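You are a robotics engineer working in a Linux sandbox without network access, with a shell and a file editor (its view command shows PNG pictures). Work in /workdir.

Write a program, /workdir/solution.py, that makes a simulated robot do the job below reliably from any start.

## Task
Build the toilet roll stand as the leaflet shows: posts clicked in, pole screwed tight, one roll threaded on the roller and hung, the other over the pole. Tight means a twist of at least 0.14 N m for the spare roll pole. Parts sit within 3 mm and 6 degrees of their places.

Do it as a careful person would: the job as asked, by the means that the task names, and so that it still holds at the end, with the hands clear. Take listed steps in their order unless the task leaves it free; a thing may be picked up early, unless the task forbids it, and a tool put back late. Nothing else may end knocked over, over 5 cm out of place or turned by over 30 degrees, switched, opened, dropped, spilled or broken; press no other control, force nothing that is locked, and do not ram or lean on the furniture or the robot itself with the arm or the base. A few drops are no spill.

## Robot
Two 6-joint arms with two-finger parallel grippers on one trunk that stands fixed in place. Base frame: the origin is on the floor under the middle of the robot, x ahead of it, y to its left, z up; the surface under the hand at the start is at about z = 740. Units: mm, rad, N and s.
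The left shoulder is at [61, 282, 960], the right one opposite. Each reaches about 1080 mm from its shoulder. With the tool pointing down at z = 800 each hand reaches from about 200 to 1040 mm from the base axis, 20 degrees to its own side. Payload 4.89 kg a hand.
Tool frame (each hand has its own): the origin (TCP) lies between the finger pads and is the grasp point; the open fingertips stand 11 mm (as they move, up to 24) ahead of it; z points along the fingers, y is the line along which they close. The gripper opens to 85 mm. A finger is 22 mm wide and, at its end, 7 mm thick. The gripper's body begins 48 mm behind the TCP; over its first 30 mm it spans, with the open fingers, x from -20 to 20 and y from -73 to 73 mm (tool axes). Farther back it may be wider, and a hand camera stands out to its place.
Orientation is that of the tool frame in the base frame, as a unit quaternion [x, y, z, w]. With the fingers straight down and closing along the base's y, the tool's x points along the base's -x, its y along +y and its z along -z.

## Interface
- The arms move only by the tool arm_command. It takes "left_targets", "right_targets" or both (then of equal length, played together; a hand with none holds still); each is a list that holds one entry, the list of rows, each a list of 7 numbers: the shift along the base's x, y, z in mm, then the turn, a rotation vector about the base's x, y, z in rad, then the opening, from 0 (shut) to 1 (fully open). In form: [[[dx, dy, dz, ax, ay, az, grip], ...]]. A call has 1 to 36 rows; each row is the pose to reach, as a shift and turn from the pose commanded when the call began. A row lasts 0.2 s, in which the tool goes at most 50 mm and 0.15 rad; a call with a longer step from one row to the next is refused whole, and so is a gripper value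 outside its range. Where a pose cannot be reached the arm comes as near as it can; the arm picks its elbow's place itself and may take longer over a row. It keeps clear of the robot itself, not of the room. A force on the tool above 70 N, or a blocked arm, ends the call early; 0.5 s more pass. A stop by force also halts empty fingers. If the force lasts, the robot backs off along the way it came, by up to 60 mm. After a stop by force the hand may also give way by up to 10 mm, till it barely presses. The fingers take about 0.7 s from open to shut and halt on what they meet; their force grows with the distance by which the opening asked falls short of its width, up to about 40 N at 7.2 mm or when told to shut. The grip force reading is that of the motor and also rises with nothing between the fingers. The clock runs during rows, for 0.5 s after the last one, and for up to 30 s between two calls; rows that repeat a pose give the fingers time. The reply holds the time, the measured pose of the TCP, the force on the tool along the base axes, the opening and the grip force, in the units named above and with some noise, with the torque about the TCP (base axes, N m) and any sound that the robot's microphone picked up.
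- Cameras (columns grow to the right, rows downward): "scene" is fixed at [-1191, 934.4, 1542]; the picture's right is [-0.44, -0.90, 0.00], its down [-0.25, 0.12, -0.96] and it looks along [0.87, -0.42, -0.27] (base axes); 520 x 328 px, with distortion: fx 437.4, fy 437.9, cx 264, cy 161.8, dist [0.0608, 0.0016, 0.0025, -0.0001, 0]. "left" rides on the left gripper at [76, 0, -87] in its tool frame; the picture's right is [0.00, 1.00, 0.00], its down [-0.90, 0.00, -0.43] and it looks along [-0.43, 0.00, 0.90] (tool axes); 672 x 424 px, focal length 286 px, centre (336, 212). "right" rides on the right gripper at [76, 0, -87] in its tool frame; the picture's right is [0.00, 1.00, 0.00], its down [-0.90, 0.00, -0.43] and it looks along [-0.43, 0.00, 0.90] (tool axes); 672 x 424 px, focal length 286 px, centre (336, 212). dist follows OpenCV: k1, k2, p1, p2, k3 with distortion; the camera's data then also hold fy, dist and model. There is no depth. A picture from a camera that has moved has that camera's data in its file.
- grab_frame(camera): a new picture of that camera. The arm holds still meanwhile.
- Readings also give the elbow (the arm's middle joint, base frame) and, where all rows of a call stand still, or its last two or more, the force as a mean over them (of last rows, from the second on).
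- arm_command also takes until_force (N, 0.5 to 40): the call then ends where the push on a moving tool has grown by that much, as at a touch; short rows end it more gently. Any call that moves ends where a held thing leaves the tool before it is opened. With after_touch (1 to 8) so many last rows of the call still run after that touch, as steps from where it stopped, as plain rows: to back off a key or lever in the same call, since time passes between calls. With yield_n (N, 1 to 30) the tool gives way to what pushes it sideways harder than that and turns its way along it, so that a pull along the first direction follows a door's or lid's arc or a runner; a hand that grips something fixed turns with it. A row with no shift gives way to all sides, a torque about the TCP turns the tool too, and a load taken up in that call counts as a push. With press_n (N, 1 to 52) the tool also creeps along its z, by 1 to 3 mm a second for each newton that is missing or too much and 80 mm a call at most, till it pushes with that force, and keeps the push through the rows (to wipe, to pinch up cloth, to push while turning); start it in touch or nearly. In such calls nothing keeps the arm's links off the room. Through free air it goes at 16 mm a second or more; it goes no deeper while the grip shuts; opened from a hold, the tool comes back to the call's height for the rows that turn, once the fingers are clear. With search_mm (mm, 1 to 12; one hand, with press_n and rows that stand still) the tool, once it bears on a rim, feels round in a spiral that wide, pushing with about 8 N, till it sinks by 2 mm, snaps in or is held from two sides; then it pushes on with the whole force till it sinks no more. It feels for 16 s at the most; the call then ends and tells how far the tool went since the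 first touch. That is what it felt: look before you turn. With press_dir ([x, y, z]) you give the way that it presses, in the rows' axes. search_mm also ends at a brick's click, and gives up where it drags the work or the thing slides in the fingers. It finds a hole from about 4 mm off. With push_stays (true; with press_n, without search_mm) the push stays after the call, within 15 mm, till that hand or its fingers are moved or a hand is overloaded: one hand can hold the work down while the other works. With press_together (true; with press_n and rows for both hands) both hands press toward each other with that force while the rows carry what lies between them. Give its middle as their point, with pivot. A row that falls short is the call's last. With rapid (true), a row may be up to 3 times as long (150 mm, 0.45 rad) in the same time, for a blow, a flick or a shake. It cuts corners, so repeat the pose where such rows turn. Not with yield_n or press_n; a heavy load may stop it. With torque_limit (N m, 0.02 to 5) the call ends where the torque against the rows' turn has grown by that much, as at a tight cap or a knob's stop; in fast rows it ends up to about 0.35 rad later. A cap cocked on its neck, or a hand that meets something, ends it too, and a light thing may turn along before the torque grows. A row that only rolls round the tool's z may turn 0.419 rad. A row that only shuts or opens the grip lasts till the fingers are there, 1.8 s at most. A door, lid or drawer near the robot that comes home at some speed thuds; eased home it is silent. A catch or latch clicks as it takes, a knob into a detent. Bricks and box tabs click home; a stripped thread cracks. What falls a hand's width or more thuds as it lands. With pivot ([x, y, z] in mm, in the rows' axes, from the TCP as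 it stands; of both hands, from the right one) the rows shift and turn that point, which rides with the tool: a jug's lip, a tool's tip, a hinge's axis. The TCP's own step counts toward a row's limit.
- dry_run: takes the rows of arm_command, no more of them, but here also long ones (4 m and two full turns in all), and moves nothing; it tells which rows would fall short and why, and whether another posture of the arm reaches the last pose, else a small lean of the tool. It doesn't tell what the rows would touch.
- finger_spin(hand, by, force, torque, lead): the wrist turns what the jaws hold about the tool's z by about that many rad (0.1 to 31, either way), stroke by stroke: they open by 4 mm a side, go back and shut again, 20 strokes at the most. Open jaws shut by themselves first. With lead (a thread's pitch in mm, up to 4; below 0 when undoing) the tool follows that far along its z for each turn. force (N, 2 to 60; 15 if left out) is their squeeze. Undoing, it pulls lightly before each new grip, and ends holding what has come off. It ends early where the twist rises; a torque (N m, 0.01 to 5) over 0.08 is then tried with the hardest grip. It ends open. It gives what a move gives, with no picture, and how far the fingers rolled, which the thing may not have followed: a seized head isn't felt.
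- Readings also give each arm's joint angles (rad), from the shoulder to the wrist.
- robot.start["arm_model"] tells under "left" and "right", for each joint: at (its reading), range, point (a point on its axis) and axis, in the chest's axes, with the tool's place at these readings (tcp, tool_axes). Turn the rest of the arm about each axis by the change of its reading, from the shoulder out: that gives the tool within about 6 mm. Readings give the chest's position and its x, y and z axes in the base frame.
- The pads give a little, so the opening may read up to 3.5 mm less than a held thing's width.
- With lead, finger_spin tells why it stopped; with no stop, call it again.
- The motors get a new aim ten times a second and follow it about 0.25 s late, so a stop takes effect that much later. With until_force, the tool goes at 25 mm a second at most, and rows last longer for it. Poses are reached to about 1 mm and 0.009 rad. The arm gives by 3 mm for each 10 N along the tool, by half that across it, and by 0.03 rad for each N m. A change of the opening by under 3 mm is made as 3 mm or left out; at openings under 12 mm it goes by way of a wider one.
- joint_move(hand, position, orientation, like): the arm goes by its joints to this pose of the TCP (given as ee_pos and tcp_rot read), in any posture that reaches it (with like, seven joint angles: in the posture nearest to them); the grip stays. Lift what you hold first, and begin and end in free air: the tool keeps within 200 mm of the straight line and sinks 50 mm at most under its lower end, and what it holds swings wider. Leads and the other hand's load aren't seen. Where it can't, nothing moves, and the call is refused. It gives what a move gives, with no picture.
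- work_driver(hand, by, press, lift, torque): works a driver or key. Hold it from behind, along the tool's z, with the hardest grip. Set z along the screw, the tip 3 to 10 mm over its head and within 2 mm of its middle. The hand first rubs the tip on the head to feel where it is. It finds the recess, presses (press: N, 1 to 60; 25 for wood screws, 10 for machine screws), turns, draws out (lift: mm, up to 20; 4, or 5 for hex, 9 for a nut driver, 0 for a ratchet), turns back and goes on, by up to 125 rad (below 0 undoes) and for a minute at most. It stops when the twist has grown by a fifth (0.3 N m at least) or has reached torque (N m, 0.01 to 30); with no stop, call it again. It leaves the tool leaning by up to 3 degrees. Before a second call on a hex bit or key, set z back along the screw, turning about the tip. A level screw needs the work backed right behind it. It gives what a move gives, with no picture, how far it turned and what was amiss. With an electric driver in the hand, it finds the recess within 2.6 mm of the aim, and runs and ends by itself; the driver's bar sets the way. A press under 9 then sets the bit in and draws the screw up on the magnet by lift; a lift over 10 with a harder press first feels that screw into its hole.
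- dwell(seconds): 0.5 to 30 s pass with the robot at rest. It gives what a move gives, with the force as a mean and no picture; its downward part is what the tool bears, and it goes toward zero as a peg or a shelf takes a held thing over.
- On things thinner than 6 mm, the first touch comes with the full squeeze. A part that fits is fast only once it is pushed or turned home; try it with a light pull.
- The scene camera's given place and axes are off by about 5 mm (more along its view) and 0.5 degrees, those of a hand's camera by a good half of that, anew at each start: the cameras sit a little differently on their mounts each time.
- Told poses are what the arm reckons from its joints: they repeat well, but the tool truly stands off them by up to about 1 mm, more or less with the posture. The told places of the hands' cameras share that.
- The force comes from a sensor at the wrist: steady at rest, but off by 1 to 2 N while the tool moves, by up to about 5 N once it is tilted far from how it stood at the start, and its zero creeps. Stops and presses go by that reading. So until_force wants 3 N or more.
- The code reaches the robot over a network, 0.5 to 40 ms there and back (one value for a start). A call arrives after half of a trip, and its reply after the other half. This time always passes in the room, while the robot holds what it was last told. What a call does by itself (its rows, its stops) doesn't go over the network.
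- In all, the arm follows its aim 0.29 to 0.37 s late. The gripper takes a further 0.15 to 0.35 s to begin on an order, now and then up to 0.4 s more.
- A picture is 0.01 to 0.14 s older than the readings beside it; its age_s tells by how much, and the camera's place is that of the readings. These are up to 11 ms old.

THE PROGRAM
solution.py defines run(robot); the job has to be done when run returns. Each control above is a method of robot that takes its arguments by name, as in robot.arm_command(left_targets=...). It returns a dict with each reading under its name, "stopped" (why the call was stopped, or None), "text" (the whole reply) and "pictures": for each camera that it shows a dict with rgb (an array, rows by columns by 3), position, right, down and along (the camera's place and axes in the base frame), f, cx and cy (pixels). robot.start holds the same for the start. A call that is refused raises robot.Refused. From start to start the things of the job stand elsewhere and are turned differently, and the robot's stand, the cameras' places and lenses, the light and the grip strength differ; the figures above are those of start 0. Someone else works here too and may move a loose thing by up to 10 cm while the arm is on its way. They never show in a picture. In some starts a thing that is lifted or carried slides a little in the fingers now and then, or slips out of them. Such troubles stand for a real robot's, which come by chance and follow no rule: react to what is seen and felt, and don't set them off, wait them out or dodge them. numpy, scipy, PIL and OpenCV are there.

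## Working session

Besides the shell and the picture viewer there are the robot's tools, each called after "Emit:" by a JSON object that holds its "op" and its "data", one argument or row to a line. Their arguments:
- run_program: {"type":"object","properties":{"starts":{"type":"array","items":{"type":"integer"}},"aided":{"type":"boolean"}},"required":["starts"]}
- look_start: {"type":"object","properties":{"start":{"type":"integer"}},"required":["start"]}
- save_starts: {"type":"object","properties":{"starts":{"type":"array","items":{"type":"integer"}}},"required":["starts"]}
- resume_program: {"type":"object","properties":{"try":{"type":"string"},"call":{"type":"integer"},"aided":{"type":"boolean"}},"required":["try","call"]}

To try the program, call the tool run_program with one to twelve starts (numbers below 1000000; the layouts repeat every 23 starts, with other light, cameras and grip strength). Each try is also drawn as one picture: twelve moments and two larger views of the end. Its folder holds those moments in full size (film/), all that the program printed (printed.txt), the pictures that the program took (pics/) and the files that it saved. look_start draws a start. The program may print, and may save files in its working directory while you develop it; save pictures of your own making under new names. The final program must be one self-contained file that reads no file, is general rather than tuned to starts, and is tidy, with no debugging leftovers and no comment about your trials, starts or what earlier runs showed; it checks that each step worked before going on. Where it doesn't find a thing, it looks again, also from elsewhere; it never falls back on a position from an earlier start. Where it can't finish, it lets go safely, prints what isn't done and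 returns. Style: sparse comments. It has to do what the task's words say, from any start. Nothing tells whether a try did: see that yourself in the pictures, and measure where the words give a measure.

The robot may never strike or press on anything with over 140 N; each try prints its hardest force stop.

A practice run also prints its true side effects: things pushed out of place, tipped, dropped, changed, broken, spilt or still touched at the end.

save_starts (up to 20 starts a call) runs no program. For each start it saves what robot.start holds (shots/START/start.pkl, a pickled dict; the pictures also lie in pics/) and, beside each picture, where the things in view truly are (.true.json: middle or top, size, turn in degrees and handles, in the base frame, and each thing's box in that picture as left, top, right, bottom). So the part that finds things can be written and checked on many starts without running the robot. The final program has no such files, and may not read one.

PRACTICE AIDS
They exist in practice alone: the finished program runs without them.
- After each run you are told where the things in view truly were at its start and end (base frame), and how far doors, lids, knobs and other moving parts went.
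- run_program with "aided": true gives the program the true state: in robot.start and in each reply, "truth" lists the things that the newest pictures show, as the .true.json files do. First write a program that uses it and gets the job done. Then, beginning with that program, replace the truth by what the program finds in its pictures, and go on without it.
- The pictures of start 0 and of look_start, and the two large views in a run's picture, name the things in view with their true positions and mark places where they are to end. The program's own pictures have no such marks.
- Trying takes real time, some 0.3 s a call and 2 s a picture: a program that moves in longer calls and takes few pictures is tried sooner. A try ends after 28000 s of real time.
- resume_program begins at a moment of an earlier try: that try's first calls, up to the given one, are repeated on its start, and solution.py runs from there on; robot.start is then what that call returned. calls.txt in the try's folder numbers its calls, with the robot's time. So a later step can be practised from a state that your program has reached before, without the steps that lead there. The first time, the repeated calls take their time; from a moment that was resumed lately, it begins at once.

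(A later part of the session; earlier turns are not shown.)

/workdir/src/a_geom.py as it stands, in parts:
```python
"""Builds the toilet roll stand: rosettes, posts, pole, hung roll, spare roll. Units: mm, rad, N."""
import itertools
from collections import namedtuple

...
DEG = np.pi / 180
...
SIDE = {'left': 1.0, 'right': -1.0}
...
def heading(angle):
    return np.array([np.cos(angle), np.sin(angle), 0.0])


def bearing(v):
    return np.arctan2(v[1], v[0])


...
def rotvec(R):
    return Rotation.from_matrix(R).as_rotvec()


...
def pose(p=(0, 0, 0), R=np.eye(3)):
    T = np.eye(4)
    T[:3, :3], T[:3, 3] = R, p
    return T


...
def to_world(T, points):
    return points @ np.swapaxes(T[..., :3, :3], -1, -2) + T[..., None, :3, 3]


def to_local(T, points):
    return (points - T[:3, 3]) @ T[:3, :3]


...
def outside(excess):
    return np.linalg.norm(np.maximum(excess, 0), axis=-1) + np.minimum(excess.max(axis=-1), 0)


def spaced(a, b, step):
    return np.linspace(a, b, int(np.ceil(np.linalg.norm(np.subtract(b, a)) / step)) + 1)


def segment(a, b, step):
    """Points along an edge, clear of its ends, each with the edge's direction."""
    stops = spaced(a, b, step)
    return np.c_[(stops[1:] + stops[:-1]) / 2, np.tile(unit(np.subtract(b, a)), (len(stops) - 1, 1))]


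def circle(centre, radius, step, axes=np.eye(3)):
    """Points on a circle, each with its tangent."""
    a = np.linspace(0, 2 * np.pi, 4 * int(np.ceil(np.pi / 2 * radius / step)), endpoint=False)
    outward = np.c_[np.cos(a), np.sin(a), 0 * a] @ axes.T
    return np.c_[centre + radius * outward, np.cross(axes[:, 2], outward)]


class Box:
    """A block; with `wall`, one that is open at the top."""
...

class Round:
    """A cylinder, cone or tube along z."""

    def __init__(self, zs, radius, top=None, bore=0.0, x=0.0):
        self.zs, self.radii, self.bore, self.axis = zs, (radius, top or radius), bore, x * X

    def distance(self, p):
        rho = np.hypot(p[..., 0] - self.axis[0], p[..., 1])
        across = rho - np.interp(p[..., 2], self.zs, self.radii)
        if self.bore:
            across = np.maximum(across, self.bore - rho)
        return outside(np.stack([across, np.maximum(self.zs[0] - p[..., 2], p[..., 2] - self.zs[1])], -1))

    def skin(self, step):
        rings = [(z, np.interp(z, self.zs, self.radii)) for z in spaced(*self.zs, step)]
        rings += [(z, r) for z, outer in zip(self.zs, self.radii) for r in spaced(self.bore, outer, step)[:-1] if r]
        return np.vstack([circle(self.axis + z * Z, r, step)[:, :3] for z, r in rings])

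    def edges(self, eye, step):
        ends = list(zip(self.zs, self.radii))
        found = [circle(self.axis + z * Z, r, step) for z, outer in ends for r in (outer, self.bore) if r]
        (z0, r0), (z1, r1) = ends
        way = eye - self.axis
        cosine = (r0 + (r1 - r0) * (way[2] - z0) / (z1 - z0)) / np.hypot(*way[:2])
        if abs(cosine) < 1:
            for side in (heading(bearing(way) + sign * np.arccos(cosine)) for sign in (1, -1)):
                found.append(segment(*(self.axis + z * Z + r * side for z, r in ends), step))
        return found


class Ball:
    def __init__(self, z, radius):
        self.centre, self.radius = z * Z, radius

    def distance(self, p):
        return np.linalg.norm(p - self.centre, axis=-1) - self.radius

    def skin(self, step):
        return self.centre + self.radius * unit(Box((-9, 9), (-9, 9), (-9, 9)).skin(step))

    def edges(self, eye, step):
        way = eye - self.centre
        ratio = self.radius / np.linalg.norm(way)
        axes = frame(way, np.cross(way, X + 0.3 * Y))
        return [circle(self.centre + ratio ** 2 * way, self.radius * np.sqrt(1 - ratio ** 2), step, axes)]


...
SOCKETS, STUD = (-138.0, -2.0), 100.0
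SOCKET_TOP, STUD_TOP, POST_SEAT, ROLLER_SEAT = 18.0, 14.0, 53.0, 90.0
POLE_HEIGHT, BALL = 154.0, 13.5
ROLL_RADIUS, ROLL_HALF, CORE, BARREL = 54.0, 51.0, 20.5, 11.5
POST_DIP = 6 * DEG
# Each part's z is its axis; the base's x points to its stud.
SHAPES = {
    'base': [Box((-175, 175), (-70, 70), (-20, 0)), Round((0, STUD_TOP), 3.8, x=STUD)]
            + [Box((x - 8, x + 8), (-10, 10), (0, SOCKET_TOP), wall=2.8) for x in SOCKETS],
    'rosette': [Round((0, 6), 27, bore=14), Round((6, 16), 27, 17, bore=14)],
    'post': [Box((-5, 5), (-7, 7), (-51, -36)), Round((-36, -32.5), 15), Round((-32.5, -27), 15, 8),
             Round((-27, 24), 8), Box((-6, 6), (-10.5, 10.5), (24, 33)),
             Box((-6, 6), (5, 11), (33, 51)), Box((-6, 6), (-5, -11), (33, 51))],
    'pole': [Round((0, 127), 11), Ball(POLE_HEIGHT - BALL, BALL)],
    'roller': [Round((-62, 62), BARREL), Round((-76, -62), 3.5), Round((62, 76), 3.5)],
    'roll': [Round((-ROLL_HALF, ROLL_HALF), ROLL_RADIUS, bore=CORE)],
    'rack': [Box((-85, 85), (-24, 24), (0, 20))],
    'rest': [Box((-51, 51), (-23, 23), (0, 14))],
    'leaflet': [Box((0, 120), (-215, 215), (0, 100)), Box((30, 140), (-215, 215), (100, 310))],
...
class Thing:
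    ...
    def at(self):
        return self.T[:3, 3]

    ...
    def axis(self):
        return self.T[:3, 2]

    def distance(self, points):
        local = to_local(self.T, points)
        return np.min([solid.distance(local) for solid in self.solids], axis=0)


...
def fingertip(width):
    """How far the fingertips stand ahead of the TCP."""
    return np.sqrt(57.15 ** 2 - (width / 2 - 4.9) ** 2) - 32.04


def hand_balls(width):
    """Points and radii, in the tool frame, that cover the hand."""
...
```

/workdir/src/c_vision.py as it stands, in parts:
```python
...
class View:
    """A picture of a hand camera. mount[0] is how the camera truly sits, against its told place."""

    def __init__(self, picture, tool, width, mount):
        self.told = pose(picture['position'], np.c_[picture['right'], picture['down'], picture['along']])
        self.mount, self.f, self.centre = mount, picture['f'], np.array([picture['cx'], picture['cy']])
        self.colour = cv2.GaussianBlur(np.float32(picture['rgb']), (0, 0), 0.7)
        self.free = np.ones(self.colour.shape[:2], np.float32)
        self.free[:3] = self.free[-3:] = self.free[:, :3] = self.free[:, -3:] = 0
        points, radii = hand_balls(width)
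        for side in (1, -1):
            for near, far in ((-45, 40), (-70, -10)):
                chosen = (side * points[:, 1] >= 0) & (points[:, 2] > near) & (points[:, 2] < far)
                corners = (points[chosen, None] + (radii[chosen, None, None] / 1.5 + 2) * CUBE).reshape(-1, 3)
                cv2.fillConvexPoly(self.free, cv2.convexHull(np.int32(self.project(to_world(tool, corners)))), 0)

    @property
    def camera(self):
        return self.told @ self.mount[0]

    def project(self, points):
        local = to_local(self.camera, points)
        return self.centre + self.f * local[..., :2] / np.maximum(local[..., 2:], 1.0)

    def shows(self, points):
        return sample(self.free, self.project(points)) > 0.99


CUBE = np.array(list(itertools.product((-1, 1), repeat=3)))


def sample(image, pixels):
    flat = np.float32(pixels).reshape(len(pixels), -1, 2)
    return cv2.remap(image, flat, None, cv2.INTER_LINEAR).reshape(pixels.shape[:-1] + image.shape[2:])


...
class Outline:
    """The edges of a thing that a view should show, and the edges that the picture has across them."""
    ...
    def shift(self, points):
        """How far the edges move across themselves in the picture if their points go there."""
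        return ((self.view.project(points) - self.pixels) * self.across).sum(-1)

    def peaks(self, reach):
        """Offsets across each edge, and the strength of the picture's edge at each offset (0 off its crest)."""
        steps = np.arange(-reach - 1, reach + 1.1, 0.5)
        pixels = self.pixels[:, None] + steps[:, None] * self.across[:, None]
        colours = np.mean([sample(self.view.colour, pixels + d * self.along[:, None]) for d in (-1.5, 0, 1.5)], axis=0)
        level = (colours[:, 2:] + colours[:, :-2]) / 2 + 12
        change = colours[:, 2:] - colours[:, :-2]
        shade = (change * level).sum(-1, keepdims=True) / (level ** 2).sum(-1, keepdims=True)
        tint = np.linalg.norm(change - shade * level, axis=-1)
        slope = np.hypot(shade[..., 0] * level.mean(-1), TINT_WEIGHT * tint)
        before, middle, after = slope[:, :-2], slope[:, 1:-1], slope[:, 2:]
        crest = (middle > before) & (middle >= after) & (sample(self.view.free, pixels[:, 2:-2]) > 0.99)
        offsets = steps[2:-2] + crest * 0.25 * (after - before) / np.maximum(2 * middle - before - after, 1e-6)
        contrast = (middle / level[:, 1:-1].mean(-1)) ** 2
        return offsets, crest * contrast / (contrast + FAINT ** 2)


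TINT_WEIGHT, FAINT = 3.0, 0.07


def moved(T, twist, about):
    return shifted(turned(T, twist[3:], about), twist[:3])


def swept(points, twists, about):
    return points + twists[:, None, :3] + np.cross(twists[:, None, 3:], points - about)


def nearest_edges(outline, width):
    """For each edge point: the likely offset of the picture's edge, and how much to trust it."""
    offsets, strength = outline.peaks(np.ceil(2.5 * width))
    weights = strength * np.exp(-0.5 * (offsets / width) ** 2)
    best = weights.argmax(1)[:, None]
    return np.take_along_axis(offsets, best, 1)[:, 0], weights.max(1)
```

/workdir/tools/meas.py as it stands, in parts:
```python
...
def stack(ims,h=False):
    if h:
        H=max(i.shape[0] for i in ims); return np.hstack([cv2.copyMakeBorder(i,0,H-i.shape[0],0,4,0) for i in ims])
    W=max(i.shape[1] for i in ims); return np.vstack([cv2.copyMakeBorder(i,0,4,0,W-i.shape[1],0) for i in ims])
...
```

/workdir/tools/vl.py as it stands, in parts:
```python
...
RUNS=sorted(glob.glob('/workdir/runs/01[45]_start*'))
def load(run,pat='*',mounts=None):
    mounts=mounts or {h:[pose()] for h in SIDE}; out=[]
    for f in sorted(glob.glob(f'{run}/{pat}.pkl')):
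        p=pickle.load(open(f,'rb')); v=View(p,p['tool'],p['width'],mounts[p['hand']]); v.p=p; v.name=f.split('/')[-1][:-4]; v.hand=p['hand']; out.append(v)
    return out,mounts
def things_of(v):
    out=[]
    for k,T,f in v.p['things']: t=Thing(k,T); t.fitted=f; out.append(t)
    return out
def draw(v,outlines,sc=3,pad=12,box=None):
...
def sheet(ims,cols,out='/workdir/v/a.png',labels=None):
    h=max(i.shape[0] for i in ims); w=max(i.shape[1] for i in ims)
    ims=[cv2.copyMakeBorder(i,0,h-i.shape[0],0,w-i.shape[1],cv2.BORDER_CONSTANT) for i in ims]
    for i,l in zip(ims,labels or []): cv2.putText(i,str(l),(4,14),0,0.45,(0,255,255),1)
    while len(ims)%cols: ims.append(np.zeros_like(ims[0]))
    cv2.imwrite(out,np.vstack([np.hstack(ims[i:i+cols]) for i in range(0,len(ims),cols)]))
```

View /workdir/v/a.png

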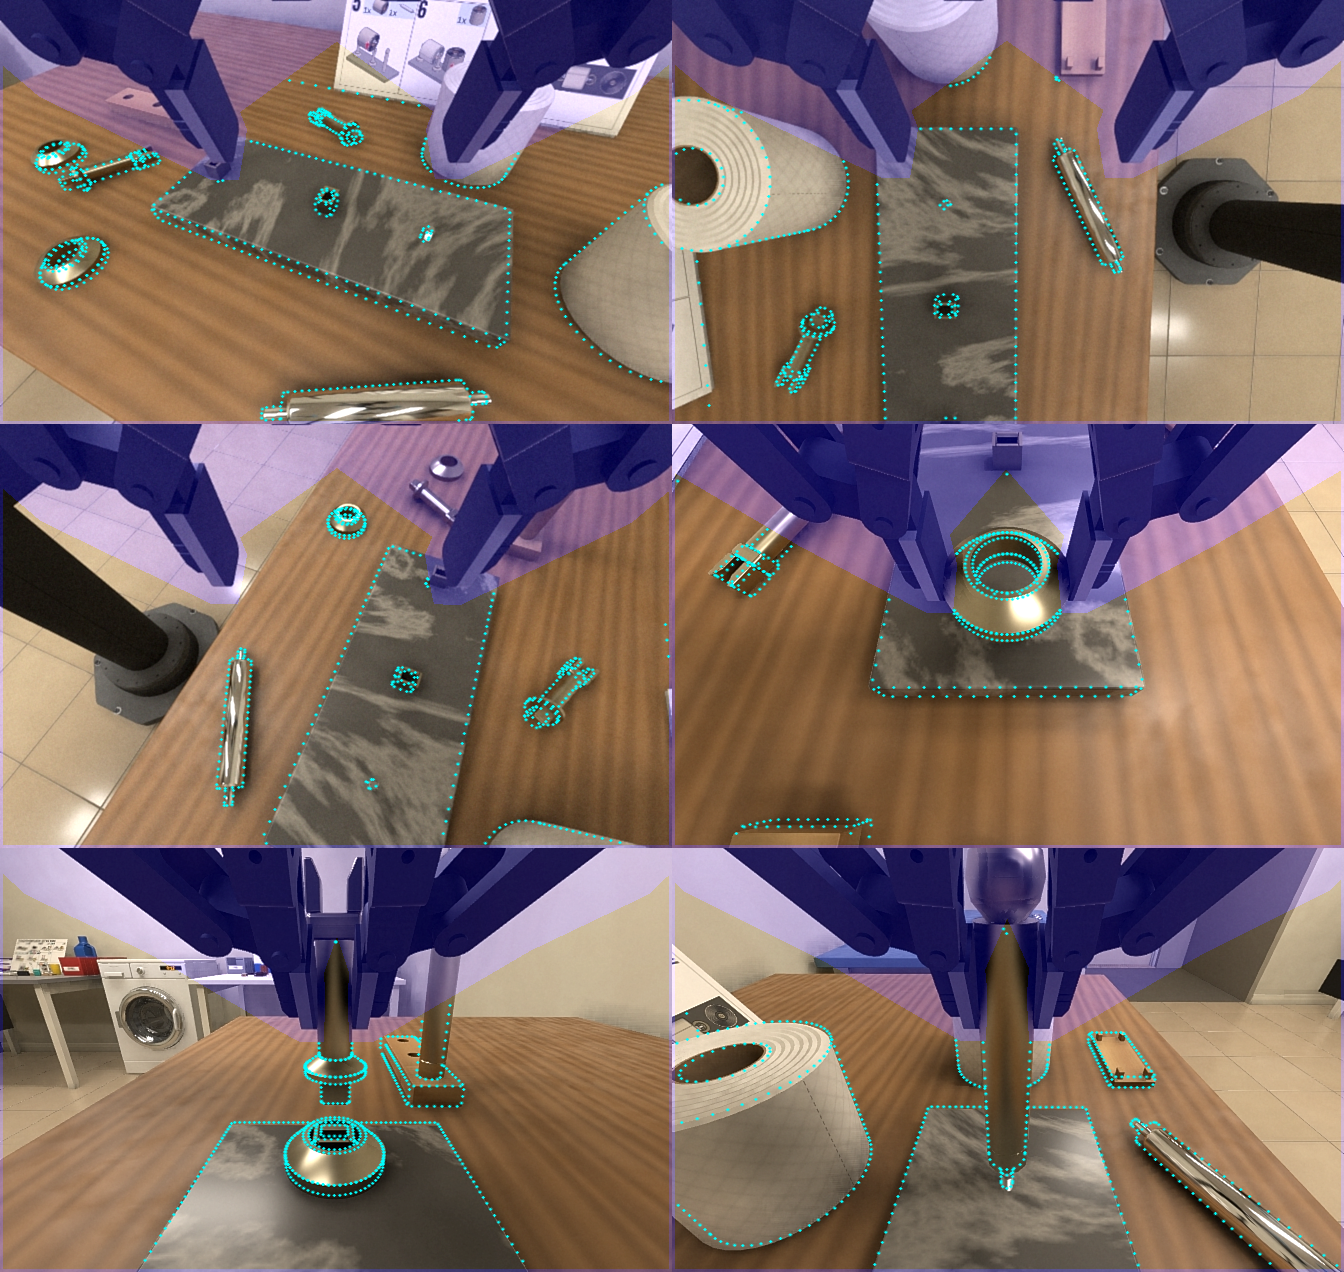

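```bash
cd /workdir && python - <<'E'
s=open('src/c_vision.py').read()
old=s[s.index("        points, radii = hand_balls(width)\n"):s.index("    @property\n    def camera")]
new='''        pad, tip = width / 2, fingertip(width)
        finger = [(12, pad - 1, tip + 1), (12, pad + 9, tip + 1), (12, pad + 16, tip - 9), (12, pad + 16, tip - 40),
                  (12, pad - 1, tip - 40)]
        links = [(15, pad - 1, tip - 36), (20, pad + 22, tip - 36), (20, pad + 34, tip - 46), (20, 64 + pad / 4, -56),
                 (20, 64, -80), (20, 8 + pad / 4, -62)]
        palm = [(22, 0, -52), (22, 40, -52), (22, 40, -80), (22, 0, -80)]
        for piece, side in itertools.product((finger, links, palm), (1, -1)):
            corners = to_world(tool, np.vstack([np.array(piece) * [x, side, 1] for x in (1, -1)]))
            cv2.fillConvexPoly(self.free, cv2.convexHull(np.int32(self.project(corners))), 0)
        self.free = cv2.erode(self.free, np.ones((5, 5)))

'''
s=s.replace(old,new).replace('''CUBE = np.array(list(itertools.product((-1, 1), repeat=3)))


''','').replace("self.free[:3] = self.free[-3:] = self.free[:, :3] = self.free[:, -3:] = 0","self.free[[0, -1]] = self.free[:, [0, -1]] = 0")
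s+='''

def calibrate(things, views):
    """Refines the cameras' mounts together with the places of things that rest on the table."""
    mounts = list({id(view.mount): view.mount for view in views}.values())
    slides = np.eye(6)[[0, 1, 5]] * [[5], [5], [0.05]]
    misfits = np.eye(6) * [2.5, 2.5, 2.5, 0.008, 0.008, 0.008]
    size = 6 * len(mounts) + 3 * len(things)
    total = np.zeros(size)
    for width in (8, 6, 4, 3, 2, 1.5, 1.2, 1, 1):
        normal, pull = np.eye(size), -total
        for (n, thing), view in itertools.product(enumerate(things), views):
            outline = Outline(thing, view, [other for other in things if other is not thing])
            if len(outline.points):
                m = 6 * next(i for i, mount in enumerate(mounts) if mount is view.mount)
                rates = np.zeros((size, len(outline.points)))
                seen = swept(to_local(view.camera, outline.points), -0.01 * misfits, 0)
                rates[m:m + 6] = outline.shift(to_world(view.camera, seen)) / 0.01
                rates[6 * len(mounts) + 3 * n:][:3] = outline.shift(swept(outline.points, 0.01 * slides, thing.at)) / 0.01
                offsets, trust = nearest_edges(outline, width)
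                normal += (rates * trust) @ rates.T / (3 * width) ** 2
                pull = pull + (rates * trust) @ offsets / (3 * width) ** 2
        change = np.linalg.solve(normal, pull)
        total += change
        for mount, amounts in zip(mounts, change[:6 * len(mounts)].reshape(-1, 6)):
            mount[0] = mount[0] @ moved(pose(), amounts @ misfits, 0)
        for thing, amounts in zip(things, change[6 * len(mounts):].reshape(-1, 3)):
            thing.T = moved(thing.T, amounts @ slides, thing.at)
'''
open('src/c_vision.py','w').write(s)
E
cat > tools/t5.py <<'E'
exec(open('/workdir/tools/vl.py').read())
ims=[]
for run in RUNS:
    vs,m=load(run,'0[01]*calib*'); vs+=load(run,'00*survey*',m)[0]
    th=things_of(vs[0]); use=[t for t in th if t.kind in('base','roll')]; old=[t.T for t in use]
    t0=time.time(); calibrate(use,vs)
    r=np.concatenate([nearest_edges(Outline(use[0],v,th[1:]),1.5)[0] for v in vs if len(Outline(use[0],v,th[1:]).points)])
    print(run[-7:],f'{time.time()-t0:.1f}s',*[np.r_[m[h][0][:3,3],rotvec(m[h][0][:3,:3])/DEG].round(1) for h in SIDE],*[(t.at-o[:3,3])[:2].round(1) for t,o in zip(use,old)],f'{np.median(abs(r)):.2f}')
    pickle.dump(m,open(run+'/mounts.pk','wb'))
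run='runs/015_start27'; m=pickle.load(open(run+'/mounts.pk','rb'))
for pat in('004*','018*','032*','058*'):
    v=load(run,pat,m)[0][0]; im=v.p['rgb'][...,::-1].copy(); im=np.clip(im*1.6,0,255).astype(np.uint8); im[cv2.Canny(np.uint8(v.free*255),1,2)>0]=(0,255,0); ims.append(im[::-1,::-1][:230].copy())
sheet(ims,2)
E
python tools/t5.py
```

```text
start10 1.3s [-1.1  1.4 -1.8 -0.1  0.   0.1] [ 1.5 -1.9  0.6 -0.2  0.2 -0.3] [ 0.  -0.4] [-0.5 -0. ] [0.1 0.2] 0.44
_start2 1.7s [ 1.8  1.3 -3.1 -0.1 -0.1 -0.2] [ 3.2 -1.6  2.7 -0.5  0.2 -0.2] [0.6 0.1] [1.  0.5] [-0.1  0.2] 0.50
_start3 1.6s [-1.6  1.5  1.8 -0.1 -0.   0.1] [ 0.4  0.3 -3.4  0.1  0.1 -0.1] [-0.1 -1.2] [-1.5 -1.4] [-1.5 -0.9] 0.41
_start9 1.7s [ 0.2  1.5 -1.8 -0.1  0.5 -0. ] [ 3.4 -2.5  1.2 -0.7 -0.   0.7] [ 0.3 -0.2] [-0.   0.2] [-0.6 -0.6] 0.50
start23 1.5s [ 2.3 -0.7 -3.4  0.2  0.1 -0.1] [-0.1  1.4 -4.   0.5 -0.1  0.1] [-0.   1.2] [-0.3  1.7] [-0.7  1.4] 0.53
start27 1.6s [-1.2 -1.   3.2 -0.2  0.4 -0.1] [ 2.8 -0.9  3.5  0.  -0.2 -0.1] [0.1 0.3] [0.6 0.7] [0.4 1.2] 0.41
start28 1.6s [ 0.2 -0.5  0.4 -0.1  0.4 -0.1] [-0.5 -0.6  2.1 -0.2  0.  -0.2] [1.1 0.8] [0.4 0.7] [0.3 0.7] 0.50
start29 1.7s [ 2.3 -0.3 -3.8  0.3 -0.1  0.1] [-0.   0.6  2.  -0.1  0.   0. ] [ 1.1 -1.1] [ 0.8 -0.3] [-0.2 -0.7] 0.47
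start30 1.7s [ 1.8 -1.5 -0.6 -0.1 -0.  -0. ] [ 2.3 -0.7 -0.  -0.6 -0.2  0.3] [-0.2  0.8] [1.  0.3] [-0.7 -0. ] 0.49
start31 1.5s [ 1.6  1.8 -0.3 -0.3  0.2 -0.3] [ 3.1  1.1 -2.5 -0.3  0.  -0.1] [0.3 0.6] [-0.2  0.9] [0.1 0.3] 0.38
start35 1.7s [ 0.9 -2.2  1.9  0.1 -0.  -0.3] [-0.8  2.1 -2.8 -0.2  0.2  0.1] [0.8 0.9] [0.6 2. ] [0.3 1.1] 0.45
start37 1.6s [ 0.8 -1.6  2.5 -0.1 -0.1 -0.2] [ 0.5 -0.5 -2.2  0.   0.2 -0.1] [-0.6  1. ] [-0.4  0.4] [-0.6  1.2] 0.42
start38 1.7s [ 2.9  0.6 -6.4  0.2 -0.1  0.1] [ 2.4 -3.1  3.9 -0.3  0.1 -0.3] [-0.2  0.1] [-0.3  1. ] [ 2.3 -0.2] 0.56
start40 1.5s [ 1.5 -0.6  0.9 -0.4  0.4  0.1] [ 2.2  0.8 -2.7 -0.2  0.   0.1] [0.5 0.3] [-0.5  0.2] [0.5 0.7] 0.46
start44 1.6s [ 2.   1.6 -2.8 -0.1  0.   0. ] [ 1.5  0.5 -1.6 -0.1 -0.2  0.2] [ 0.2 -0. ] [-0.7  0. ] [-0.2  0.9] 0.42
start45 1.5s [-1.3 -4.   4.6 -0.   0.   0.1] [ 2.4  0.4  0.9 -0.5 -0.1  0. ] [ 0.3 -0.3] [ 0.6 -0. ] [-0.5 -0.6] 0.43
```

View /workdir/v/a.png

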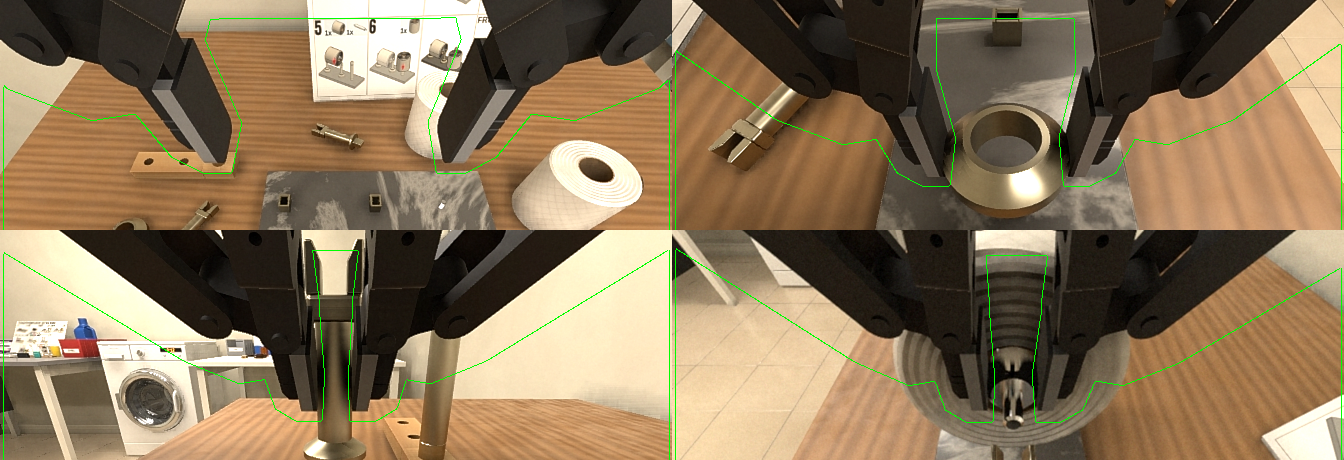

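```bash
cd /workdir && python - <<'E'
s=open('src/a_geom.py').read()
old=s[s.index("class Round:"):s.index("class Ball:")]
new='''class Round:
    """A turned part along z, given by (z, radius) pairs."""

    def __init__(self, *profile, bore=0.0, x=0.0):
        self.profile, self.bore, self.axis = profile, bore, x * X
        self.zs, self.radii = np.array(profile, float).T

    def distance(self, p):
        rho = np.hypot(p[..., 0] - self.axis[0], p[..., 1])
        across = rho - np.interp(p[..., 2], self.zs, self.radii)
        if self.bore:
            across = np.maximum(across, self.bore - rho)
        return outside(np.stack([across, np.maximum(self.zs[0] - p[..., 2], p[..., 2] - self.zs[-1])], -1))

    def skin(self, step):
        rings = [ring for a, b in zip(self.profile, self.profile[1:]) for ring in spaced(a, b, step)[1:]]
        rings += [(z, r) for z, outer in (self.profile[0], self.profile[-1]) for r in spaced(self.bore, outer, step)]
        return np.vstack([circle(self.axis + z * Z, r, step)[:, :3] for z, r in rings])

    def edges(self, eye, step):
        rings = [*self.profile, (self.zs[0], self.bore), (self.zs[-1], self.bore)]
        found, way = [circle(self.axis + z * Z, r, step) for z, r in rings], eye - self.axis
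        for (z0, r0), (z1, r1) in zip(self.profile, self.profile[1:]):
            cosine = (r0 + (r1 - r0) * (way[2] - z0) / (z1 - z0)) / np.hypot(*way[:2])
            for sign in (1, -1) if abs(cosine) < 1 else ():
                side = heading(bearing(way) + sign * np.arccos(cosine))
                found.append(segment(self.axis + z0 * Z + r0 * side, self.axis + z1 * Z + r1 * side, step))
        return found


'''
s=s.replace(old,new)
old=s[s.index("SHAPES = {"):s.index("    'rack': [")]
new='''SHAPES = {
    'base': [Box((-175, 175), (-70, 70), (-20, 0)), Round((0, 3.8), (STUD_TOP, 3.8), x=STUD)]
            + [Box((x - 8, x + 8), (-10, 10), (0, SOCKET_TOP), wall=2.8) for x in SOCKETS],
    'rosette': [Round((0, 27), (6, 27), (16, 17), bore=14)],
    'post': [Box((-5, 5), (-7, 7), (-51, -36)), Round((-36, 15), (-32.5, 15), (-27, 8), (24, 8)),
             Box((-6, 6), (-10.5, 10.5), (24, 33)), Box((-6, 6), (5, 11), (33, 51)), Box((-6, 6), (-5, -11), (33, 51))],
    'pole': [Round((0, 11), (127, 11)), Ball(POLE_HEIGHT - BALL, BALL)],
    'roller': [Round((-62, BARREL), (62, BARREL)), Round((-76, 3.5), (-62, 3.5)), Round((62, 3.5), (76, 3.5))],
    'roll': [Round((-ROLL_HALF, ROLL_RADIUS), (ROLL_HALF, ROLL_RADIUS), bore=CORE)],
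'''
s=s.replace(old,new)
open('src/a_geom.py','w').write(s)
s=open('src/c_vision.py').read()
s=s.replace("links = [(15, pad - 1, tip - 36), (20, pad + 22, tip - 36), (20, pad + 34, tip - 46), (20, 64 + pad / 4, -56),","links = [(15, pad - 1, tip - 38), (18, pad + 18, tip - 40), (18, pad + 30, tip - 48), (18, 58 + pad / 4, -60),")
s=s.replace('''    @property
    def camera(self):''','''    @functools.cached_property
    def grain(self):
        """The direction of the picture's edges, as the cosine and sine of the doubled angle times their strength."""
        dx, dy = (contrast(cv2.Sobel(self.colour, -1, *order, scale=1 / 8), self.colour) for order in ((1, 0), (0, 1)))
        xx, xy, yy = (cv2.GaussianBlur((a * b).sum(-1), (0, 0), 0.8) for a, b in ((dx, dx), (dx, dy), (dy, dy)))
        return np.dstack([xx - yy, 2 * xy]) * (self.free / (xx + yy + FAINT ** 2))[..., None]

    @property
    def camera(self):''')
s=s.replace('''def sample(image''','''FAINT = 0.07


def contrast(change, colour):
    """A change of colour against its brightness; a change of tint counts more than one of shade."""
    level = colour + 12
    shade = (change * level).sum(-1, keepdims=True) / (level ** 2).sum(-1, keepdims=True)
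    return np.concatenate([shade, 3 * (change - shade * level) / level.mean(-1, keepdims=True)], axis=-1)


def sample(image''')
old=s[s.index("        level = (colours[:, 2:]"):s.index("def moved(")]
new='''        level = (colours[:, 2:] + colours[:, :-2]) / 2
        slope = np.linalg.norm(contrast(colours[:, 2:] - colours[:, :-2], level), axis=-1)
        steep = slope * (level.mean(-1) + 12)
        before, middle, after = steep[:, :-2], steep[:, 1:-1], steep[:, 2:]
        crest = (middle > before) & (middle >= after) & (sample(self.view.free, pixels[:, 2:-2]) > 0.99)
        offsets = steps[2:-2] + crest * 0.25 * (after - before) / np.maximum(2 * middle - before - after, 1e-6)
        return offsets, crest * (slope ** 2 / (slope ** 2 + FAINT ** 2))[:, 1:-1]

    def agreement(self, twists, about, blur):
        """For each small move of the thing, how well its edges then lie along those of the picture."""
        basis = self.view.project(swept(self.points, 0.01 * np.eye(6), about)) - self.pixels
        pixels = self.pixels + (twists @ basis.reshape(6, -1) / 0.01).reshape(len(twists), -1, 2)
        grain = sample(cv2.GaussianBlur(self.view.grain, (0, 0), blur), pixels)
        x, y = self.across.T
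        return grain.reshape(len(twists), -1) @ np.c_[x * x - y * y, 2 * x * y].ravel()


'''
s=s.replace(old,new)
s=s.replace('''def calibrate(''','''def outlines_of(thing, views, others):
    return [outline for outline in (Outline(thing, view, others) for view in views) if len(outline.points) > 8]


def fit(thing, views, others, freedoms, about=None):
    """Moves the thing, by up to each of the twists in `freedoms`, onto its edges; returns the share that is found."""
    about = thing.middle if about is None else about
    chance, start = np.random.default_rng(0), thing.T
    amounts = np.zeros(len(freedoms))
    for spread, blur in ((1, 2.0), (0.35, 1.2), (0.15, 0.7)):
        outlines = outlines_of(thing, views, others)
        if not outlines:
            return 0.0
        trials = chance.uniform(-spread, spread, (min(10 ** len(freedoms), 3000), len(freedoms)))
        scores = sum(outline.agreement(trials @ freedoms, about, blur) for outline in outlines)
        amounts += trials[np.argmax(scores * (1 - 0.03 * ((trials + amounts) ** 2).sum(1)))]
        thing.T = moved(start, amounts @ freedoms, about)
    for width in (1.6, 1.2, 1.0, 1.0):
        outlines = outlines_of(thing, views, others)
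        if not outlines:
            return 0.0
        rates = np.hstack([o.shift(swept(o.points, 0.01 * freedoms, about)) / 0.01 for o in outlines])
        offsets, trust = np.hstack([nearest_edges(outline, width) for outline in outlines])
        amounts += np.linalg.solve((rates * trust) @ rates.T + 30 * np.eye(len(freedoms)),
                                   (rates * trust) @ offsets - 30 * amounts)
        thing.T = moved(start, amounts @ freedoms, about)
    return trust.sum() / (len(trust) + 10)


def calibrate(''')
open('src/c_vision.py','w').write(s)
s=open('src/a_geom.py').read()
s=s.replace("import itertools\n","import functools\nimport itertools\n")
s=s.replace('''    def distance(self, points):
        local''','''    @property
    def middle(self):
        return self.at + self.axis * {'pole': POLE_HEIGHT / 2, 'rosette': 8}.get(self.kind, 0)

    def distance(self, points):
        local''')
open('src/a_geom.py','w').write(s)
E
cat > tools/t6.py <<'E'
exec(open('/workdir/tools/vl.py').read())
def free(*f): return np.array([np.r_[a,b] for a,b in f],float)
O=0*X; ims=[]; lab=[]
for s,pat in [a.split(':') for a in sys.argv[2:]]:
    run=glob.glob(f'runs/01[45]_start{s}')[0]; m=pickle.load(open(run+'/mounts.pk','rb'))
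    v=load(run,pat,m)[0][0]; th=things_of(v); p=th[v.p['part']]; o=[t for t in th if t is not p]; old=p.T
    F=free((6*X,O),(6*Y,O))
    if abs(p.axis[2])<.7: F=np.vstack([F,free((O,.15*Z))])
    if v.p['held']: F=np.vstack([F,free((3*Z,O),(O,.03*X),(O,.03*Y))])
    t=time.time(); q=fit(p,[v],o,F); print(s,v.name,f'{q:.2f} {time.time()-t:.2f}s',p.at-old[:3,3],rotvec(p.T[:3,:3]@old[:3,:3].T)/DEG)
    ims.append(draw(v,[Outline(p,v,o)],int(sys.argv[1]),8)); lab.append(s+v.name)
sheet(ims,4,labels=lab)
E
python tools/t6.py 4 27:026* 30:029* 44:029* 37:026* 27:018* 44:021* 37:018* 37:016*
```

```text
27 026_confirm_post 0.61 0.12s [0.2  0.42 0.  ] [ 0.  -0.  -0.1]
30 029_confirm_post 0.76 0.11s [-0.55  1.4   0.  ] [ 0.   -0.   -0.14]
44 029_confirm_post 0.72 0.11s [0.45 1.37 0.  ] [ 0.   -0.   -0.44]
37 026_confirm_post 0.63 0.10s [-0.34  0.36  0.  ] [ 0.   -0.   -0.18]
27 018_hover_rosette 0.66 0.12s [-0.13  0.98  0.72] [-0.15 -0.08 -0.  ]
44 021_hover_rosette 0.62 0.11s [0.23 0.42 0.89] [ 0.37 -0.04  0.  ]
37 018_hover_rosette 0.67 0.11s [-0.9   0.94  1.42] [ 0.18  0.04 -0.  ]
37 016_confirm_rosette 0.69 0.08s [0.27 0.62 0.  ] [0. 0. 0.]
```

View /workdir/v/a.png

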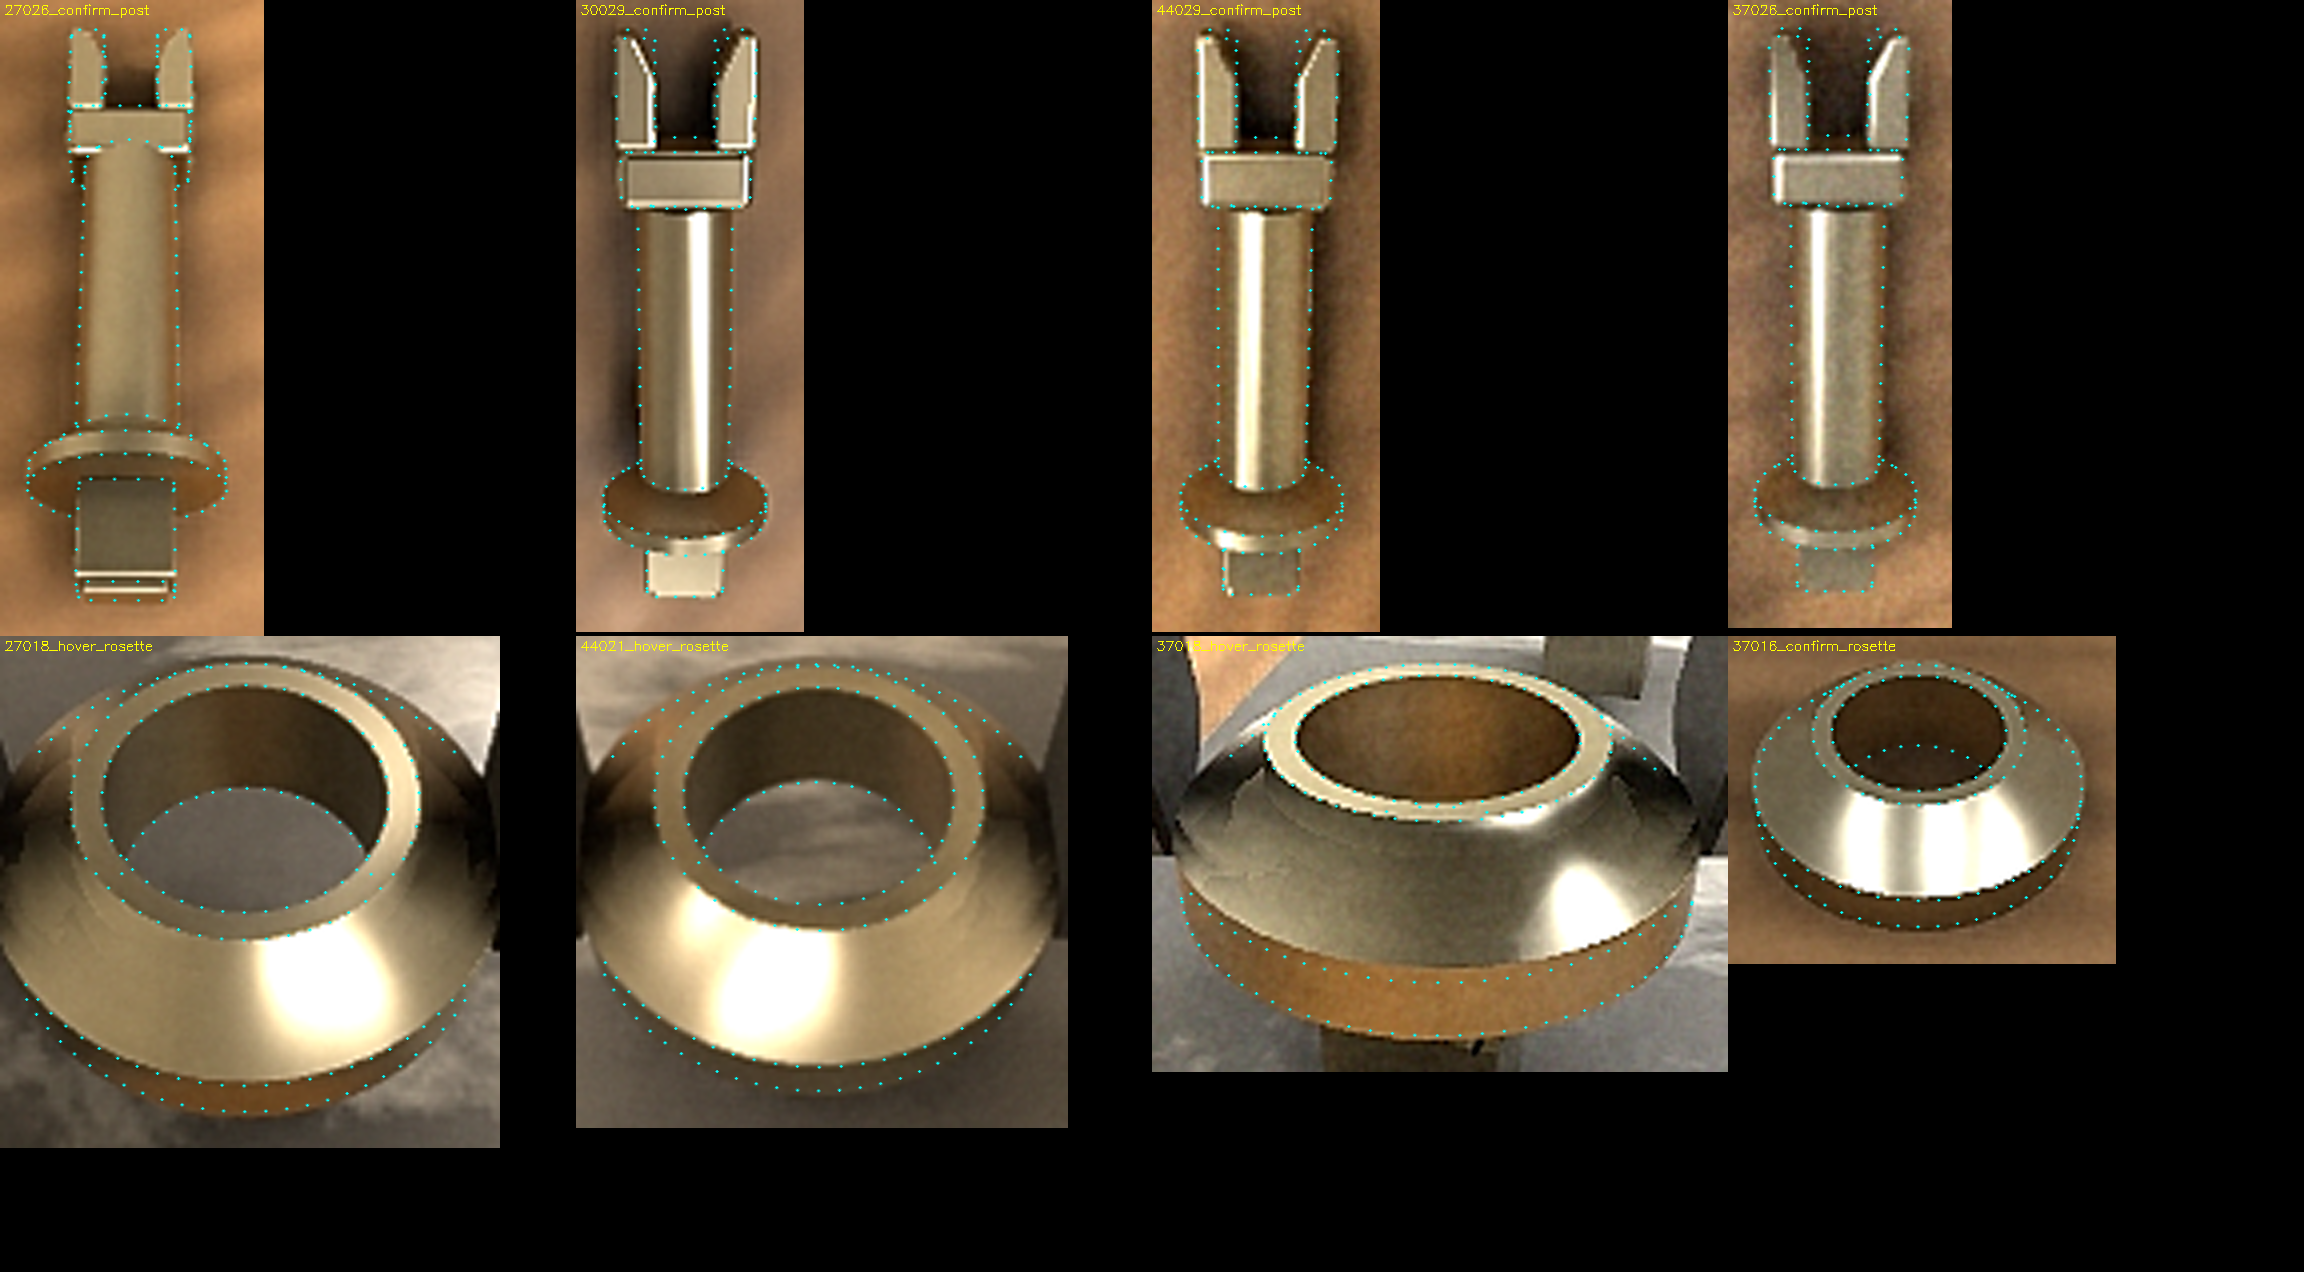

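```bash
cd /workdir && cat > tools/dims.py <<'E'
exec(open('/workdir/tools/vl.py').read())
def free(*f): return np.array([np.r_[a,b] for a,b in f],float)
O=0*X
B={
'rosette':(dict(r=27,h=7,t=17,H=16,b=14),lambda d:[Round((0,d.r),(d.h,d.r),(d.H,d.t),bore=d.b)]),
'post':(dict(px=5,py=7,p0=-50,f0=-36,f1=-32.5,f2=-27,fr=15,r=8,b0=24,b1=33,bx=6,by=10.5,i=5,o=11,top=50.5),lambda d:[Box((-d.px,d.px),(-d.py,d.py),(d.p0,d.f0)),Round((d.f0,d.fr),(d.f1,d.fr),(d.f2,d.r),(d.b0,d.r)),Box((-d.bx,d.bx),(-d.by,d.by),(d.b0,d.b1)),Box((-d.bx,d.bx),(d.i,d.o),(d.b1,d.top)),Box((-d.bx,d.bx),(-d.i,-d.o),(d.b1,d.top))]),
'pole':(dict(r=11,h=127,c=140.5,R=13.5,z0=0),lambda d:[Round((d.z0,d.r),(d.h,d.r)),Ball(d.c,d.R)]),
'roller':(dict(r=11.5,h=62,p=3.5,L=76),lambda d:[Round((-d.h,d.r),(d.h,d.r)),Round((-d.L,d.p),(-d.h,d.p)),Round((d.h,d.p),(d.L,d.p))]),
'roll':(dict(r=54,h=51,b=20.5,l=-51),lambda d:[Round((d.l,d.r),(d.h,d.r),bore=d.b)]),
'base':(dict(x=175,y=70,z0=-20,z1=0,s0=-138,s1=-2,sx=8,sy=10,st=18,w=2.8,ux=100,ur=3.8,ut=14),lambda d:[Box((-d.x,d.x),(-d.y,d.y),(d.z0,d.z1)),Round((0,d.ur),(d.ut,d.ur),x=d.ux)]+[Box((x-d.sx,x+d.sx),(-d.sy,d.sy),(0,d.st),wall=d.w) for x in(d.s0,d.s1)]),
'rack':(dict(x0=-85,x1=85,y=24,z=20),lambda d:[Box((d.x0,d.x1),(-d.y,d.y),(0,d.z))]),
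'rest':(dict(x=51,y=23,z=8),lambda d:[Box((-d.x,d.x),(-d.y,d.y),(0,d.z))]),
}
from types import SimpleNamespace as NS
for kind in sys.argv[1:]:
    d,build=B[kind]; data=[]
    for run in RUNS:
        m=pickle.load(open(run+'/mounts.pk','rb'))
        pats={'base':['0*calib*'],'rack':['0*_pole'],'rest':['00[58]_survey*'],'pole':['*inspect_pole','*confirm_pole']}.get(kind,[f'*inspect_{kind}',f'*confirm_{kind}']+['*hover_rosette']*(kind=='rosette'))
        vs=[v for pat in pats for v in load(run,pat,m)[0]]
        for v in vs[::2 if kind in('base','roll','post') else 1]:
            th=things_of(v); p=[t for t in th if t.kind==kind][0] if kind in('rack','rest') else th[v.p['part']]
            if p.fitted or (kind=='roll' and abs(p.axis[2])<.7) or(kind=='roller' and p.at[2]>753): continue
            o=[t for t in th if t is not p and t.kind!='leaflet']; p.solids=build(NS(**d))
            F=free((4*X,O),(4*Y,O))
            if abs(p.axis[2])<.7 or kind in('base','rack','rest'): F=np.vstack([F,free((O,(.02 if kind=='base' else .1)*Z))])
            if v.p['held'] and p.kind==th[v.p['held'][0]].kind: F=np.vstack([F,free((3*Z,O))])
            if fit(p,[v],o,F)>.45: data.append((p,v,o,F))
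    def score(d):
        s=build(NS(**d)); r=[]
        for p,v,o,F in data: p.solids=s; r.append(nearest_edges(Outline(p,v,o),0.8)[1].mean())
        return np.mean(r)
    print(kind,len(data),score(d))
    for it,st in enumerate((1.0,0.5,0.3)):
        for k in d:
            xs=np.array([-2,-1,0,1,2])*st if it==0 else np.array([-1,0,1])*st
            ys=np.array([score({**d,k:d[k]+x}) for x in xs]); i=ys.argmax(); x=xs[i]
            if 0<i<len(xs)-1: x+=st*0.5*(ys[i+1]-ys[i-1])/(2*ys[i]-ys[i-1]-ys[i+1]+1e-9)
            d[k]=round(float(d[k]+x),2)
        score(d)
        for p,v,o,F in data: fit(p,[v],o,F/2)
    print(d,score(d),flush=True)
E
(OMP_NUM_THREADS=1 python tools/dims.py rosette post rack > v/d1.txt 2>&1 & OMP_NUM_THREADS=1 python tools/dims.py pole roller roll base rest > v/d2.txt 2>&1; wait); cat v/d1.txt v/d2.txt
```

```text
rosette 101 0.6598599170405078
{'r': 27.22, 'h': 7.44, 't': 17.09, 'H': 16.11, 'b': 13.85} 0.6972022977107153
post 45 0.6169296717452861
{'px': 4.03, 'py': 7.07, 'p0': -51.85, 'f0': -35.69, 'f1': -32.33, 'f2': -27.72, 'fr': 14.84, 'r': 7.98, 'b0': 24.6, 'b1': 32.26, 'bx': 5.45, 'by': 10.48, 'i': 4.9, 'o': 11.07, 'top': 50.0} 0.6607394406788749
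rack 29 0.5479996157579783
{'x0': -85.25, 'x1': 86.13, 'y': 23.71, 'z': 18.88} 0.6041581378186839
pole 22 0.60493731549366
{'r': 11.37, 'h': 128.08, 'c': 141.22, 'R': 13.69, 'z0': 0.53} 0.6579406275185872
roller 16 0.5338026408580978
{'r': 11.44, 'h': 59.7, 'p': 2.93, 'L': 75.84} 0.5970552168426493
roll 29 0.6417322962014388
{'r': 54.63, 'h': 50.84, 'b': 20.58, 'l': -53.8} 0.7979089560300898
base 48 0.6831788209466034
{'x': 174.99, 'y': 69.87, 'z0': -17.2, 'z1': -0.33, 's0': -138.49, 's1': -1.99, 'sx': 8.06, 'sy': 10.52, 'st': 17.98, 'w': 2.72, 'ux': 100.43, 'ur': 3.19, 'ut': 12.8} 0.7438205094292224
Traceback (most recent call last):
  File "/workdir/tools/dims.py", line 22, in <module>
    th=things_of(v); p=[t for t in th if t.kind==kind][0] if kind in('rack','rest') else th[v.p['part']]
                       ~~~~~~~~~~~~~~~~~~~~~~~~~~~~~~~^^^
IndexError: list index out of range
```

```bash
cd /workdir && python - <<'E'
s=open('src/a_geom.py').read()
old=s[s.index("SHAPES = {"):s.index("    'rest': [")]
new='''SHAPES = {
    'base': [Box((-175, 175), (-70, 70), (-17.5, 0)), Round((0, 3.3), (STUD_TOP, 3.3), x=STUD)]
            + [Box((x - 8, x + 8), (-10.3, 10.3), (0, SOCKET_TOP), wall=2.8) for x in SOCKETS],
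    'rosette': [Round((0, 27), (7.4, 27), (16, 17), bore=14)],
    'post': [Box((-4.7, 4.7), (-7, 7), (-50.7, -36)), Round((-36, 15), (-32.4, 15), (-27.6, 8), (24.4, 8)),
             Box((-5.6, 5.6), (-10.5, 10.5), (24.4, 32.5))]
            + [Box((-5.6, 5.6), (5 * side, 11 * side), (32.5, 50.5)) for side in (1, -1)],
    'pole': [Round((0, 11.2), (127.5, 11.2)), Ball(POLE_HEIGHT - BALL, BALL)],
    'roller': [Round((-60, BARREL), (60, BARREL)), Round((-76, 3), (-60, 3)), Round((60, 3), (76, 3))],
    'roll': [Round((-ROLL_HALF, ROLL_RADIUS), (ROLL_HALF, ROLL_RADIUS), bore=CORE)],
    'rack': [Box((-85, 85), (-24, 24), (0, 19))],
'''
s=s.replace(old,new).replace("ROLL_RADIUS, ROLL_HALF, CORE, BARREL = 54.0","ROLL_RADIUS, ROLL_HALF, CORE, BARREL = 54.7")
open('src/a_geom.py','w').write(s)
E
cat > tools/t6.py <<'E'
exec(open('/workdir/tools/vl.py').read())
def free(*f): return np.array([np.r_[a,b] for a,b in f],float)
O=0*X; ims=[]; lab=[]
for s,pat in [a.split(':') for a in sys.argv[3:]]:
    run=glob.glob(f'runs/01[45]_start{s}')[0]; m=pickle.load(open(run+'/mounts.pk','rb'))
    v=load(run,pat,m)[0][0]; th=things_of(v); p=th[v.p['part']]; o=[t for t in th if t is not p]; old=p.T
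    F=free((6*X,O),(6*Y,O))
    if abs(p.axis[2])<.7: F=np.vstack([F,free((O,.15*Z))])
    if v.p['held']: F=np.vstack([F,free((3*Z,O),(O,.03*X),(O,.03*Y))])
    t=time.time(); q=fit(p,[v],o,F); print(s,v.name,f'{q:.2f} {time.time()-t:.2f}s',p.at-old[:3,3],rotvec(p.T[:3,:3]@old[:3,:3].T)/DEG)
    ol=Outline(p,v,o); ims.append(draw(v,[ol],int(sys.argv[1])/(np.ptp(ol.pixels,axis=0).max()+16),8)); lab.append(s+v.name)
sheet(ims,int(sys.argv[2]),labels=lab)
E
python tools/t6.py 500 3 27:*inspect_roller 44:*inspect_roller 40:*confirm_roller 27:*confirm_roll 37:*confirm_roll 37:009*
```

```text
27 054_inspect_roller 0.51 0.11s [0.   0.19 0.  ] [ 0.    0.   -0.38]
44 057_inspect_roller 0.55 0.11s [ 0.18 -0.    0.  ] [ 0.    0.   -0.04]
40 055_confirm_roller 0.59 0.12s [-0.19 -2.69  0.  ] [0.  0.  0.2]
27 050_confirm_roll 0.50 0.10s [ 0.55 -0.1   0.  ] [0. 0. 0.]
37 046_confirm_roll 0.49 0.10s [0.12 0.17 0.  ] [0. 0. 0.]
37 009_calib_base 0.71 0.12s [-0.38  1.05  0.  ] [0. 0. 0.]
```

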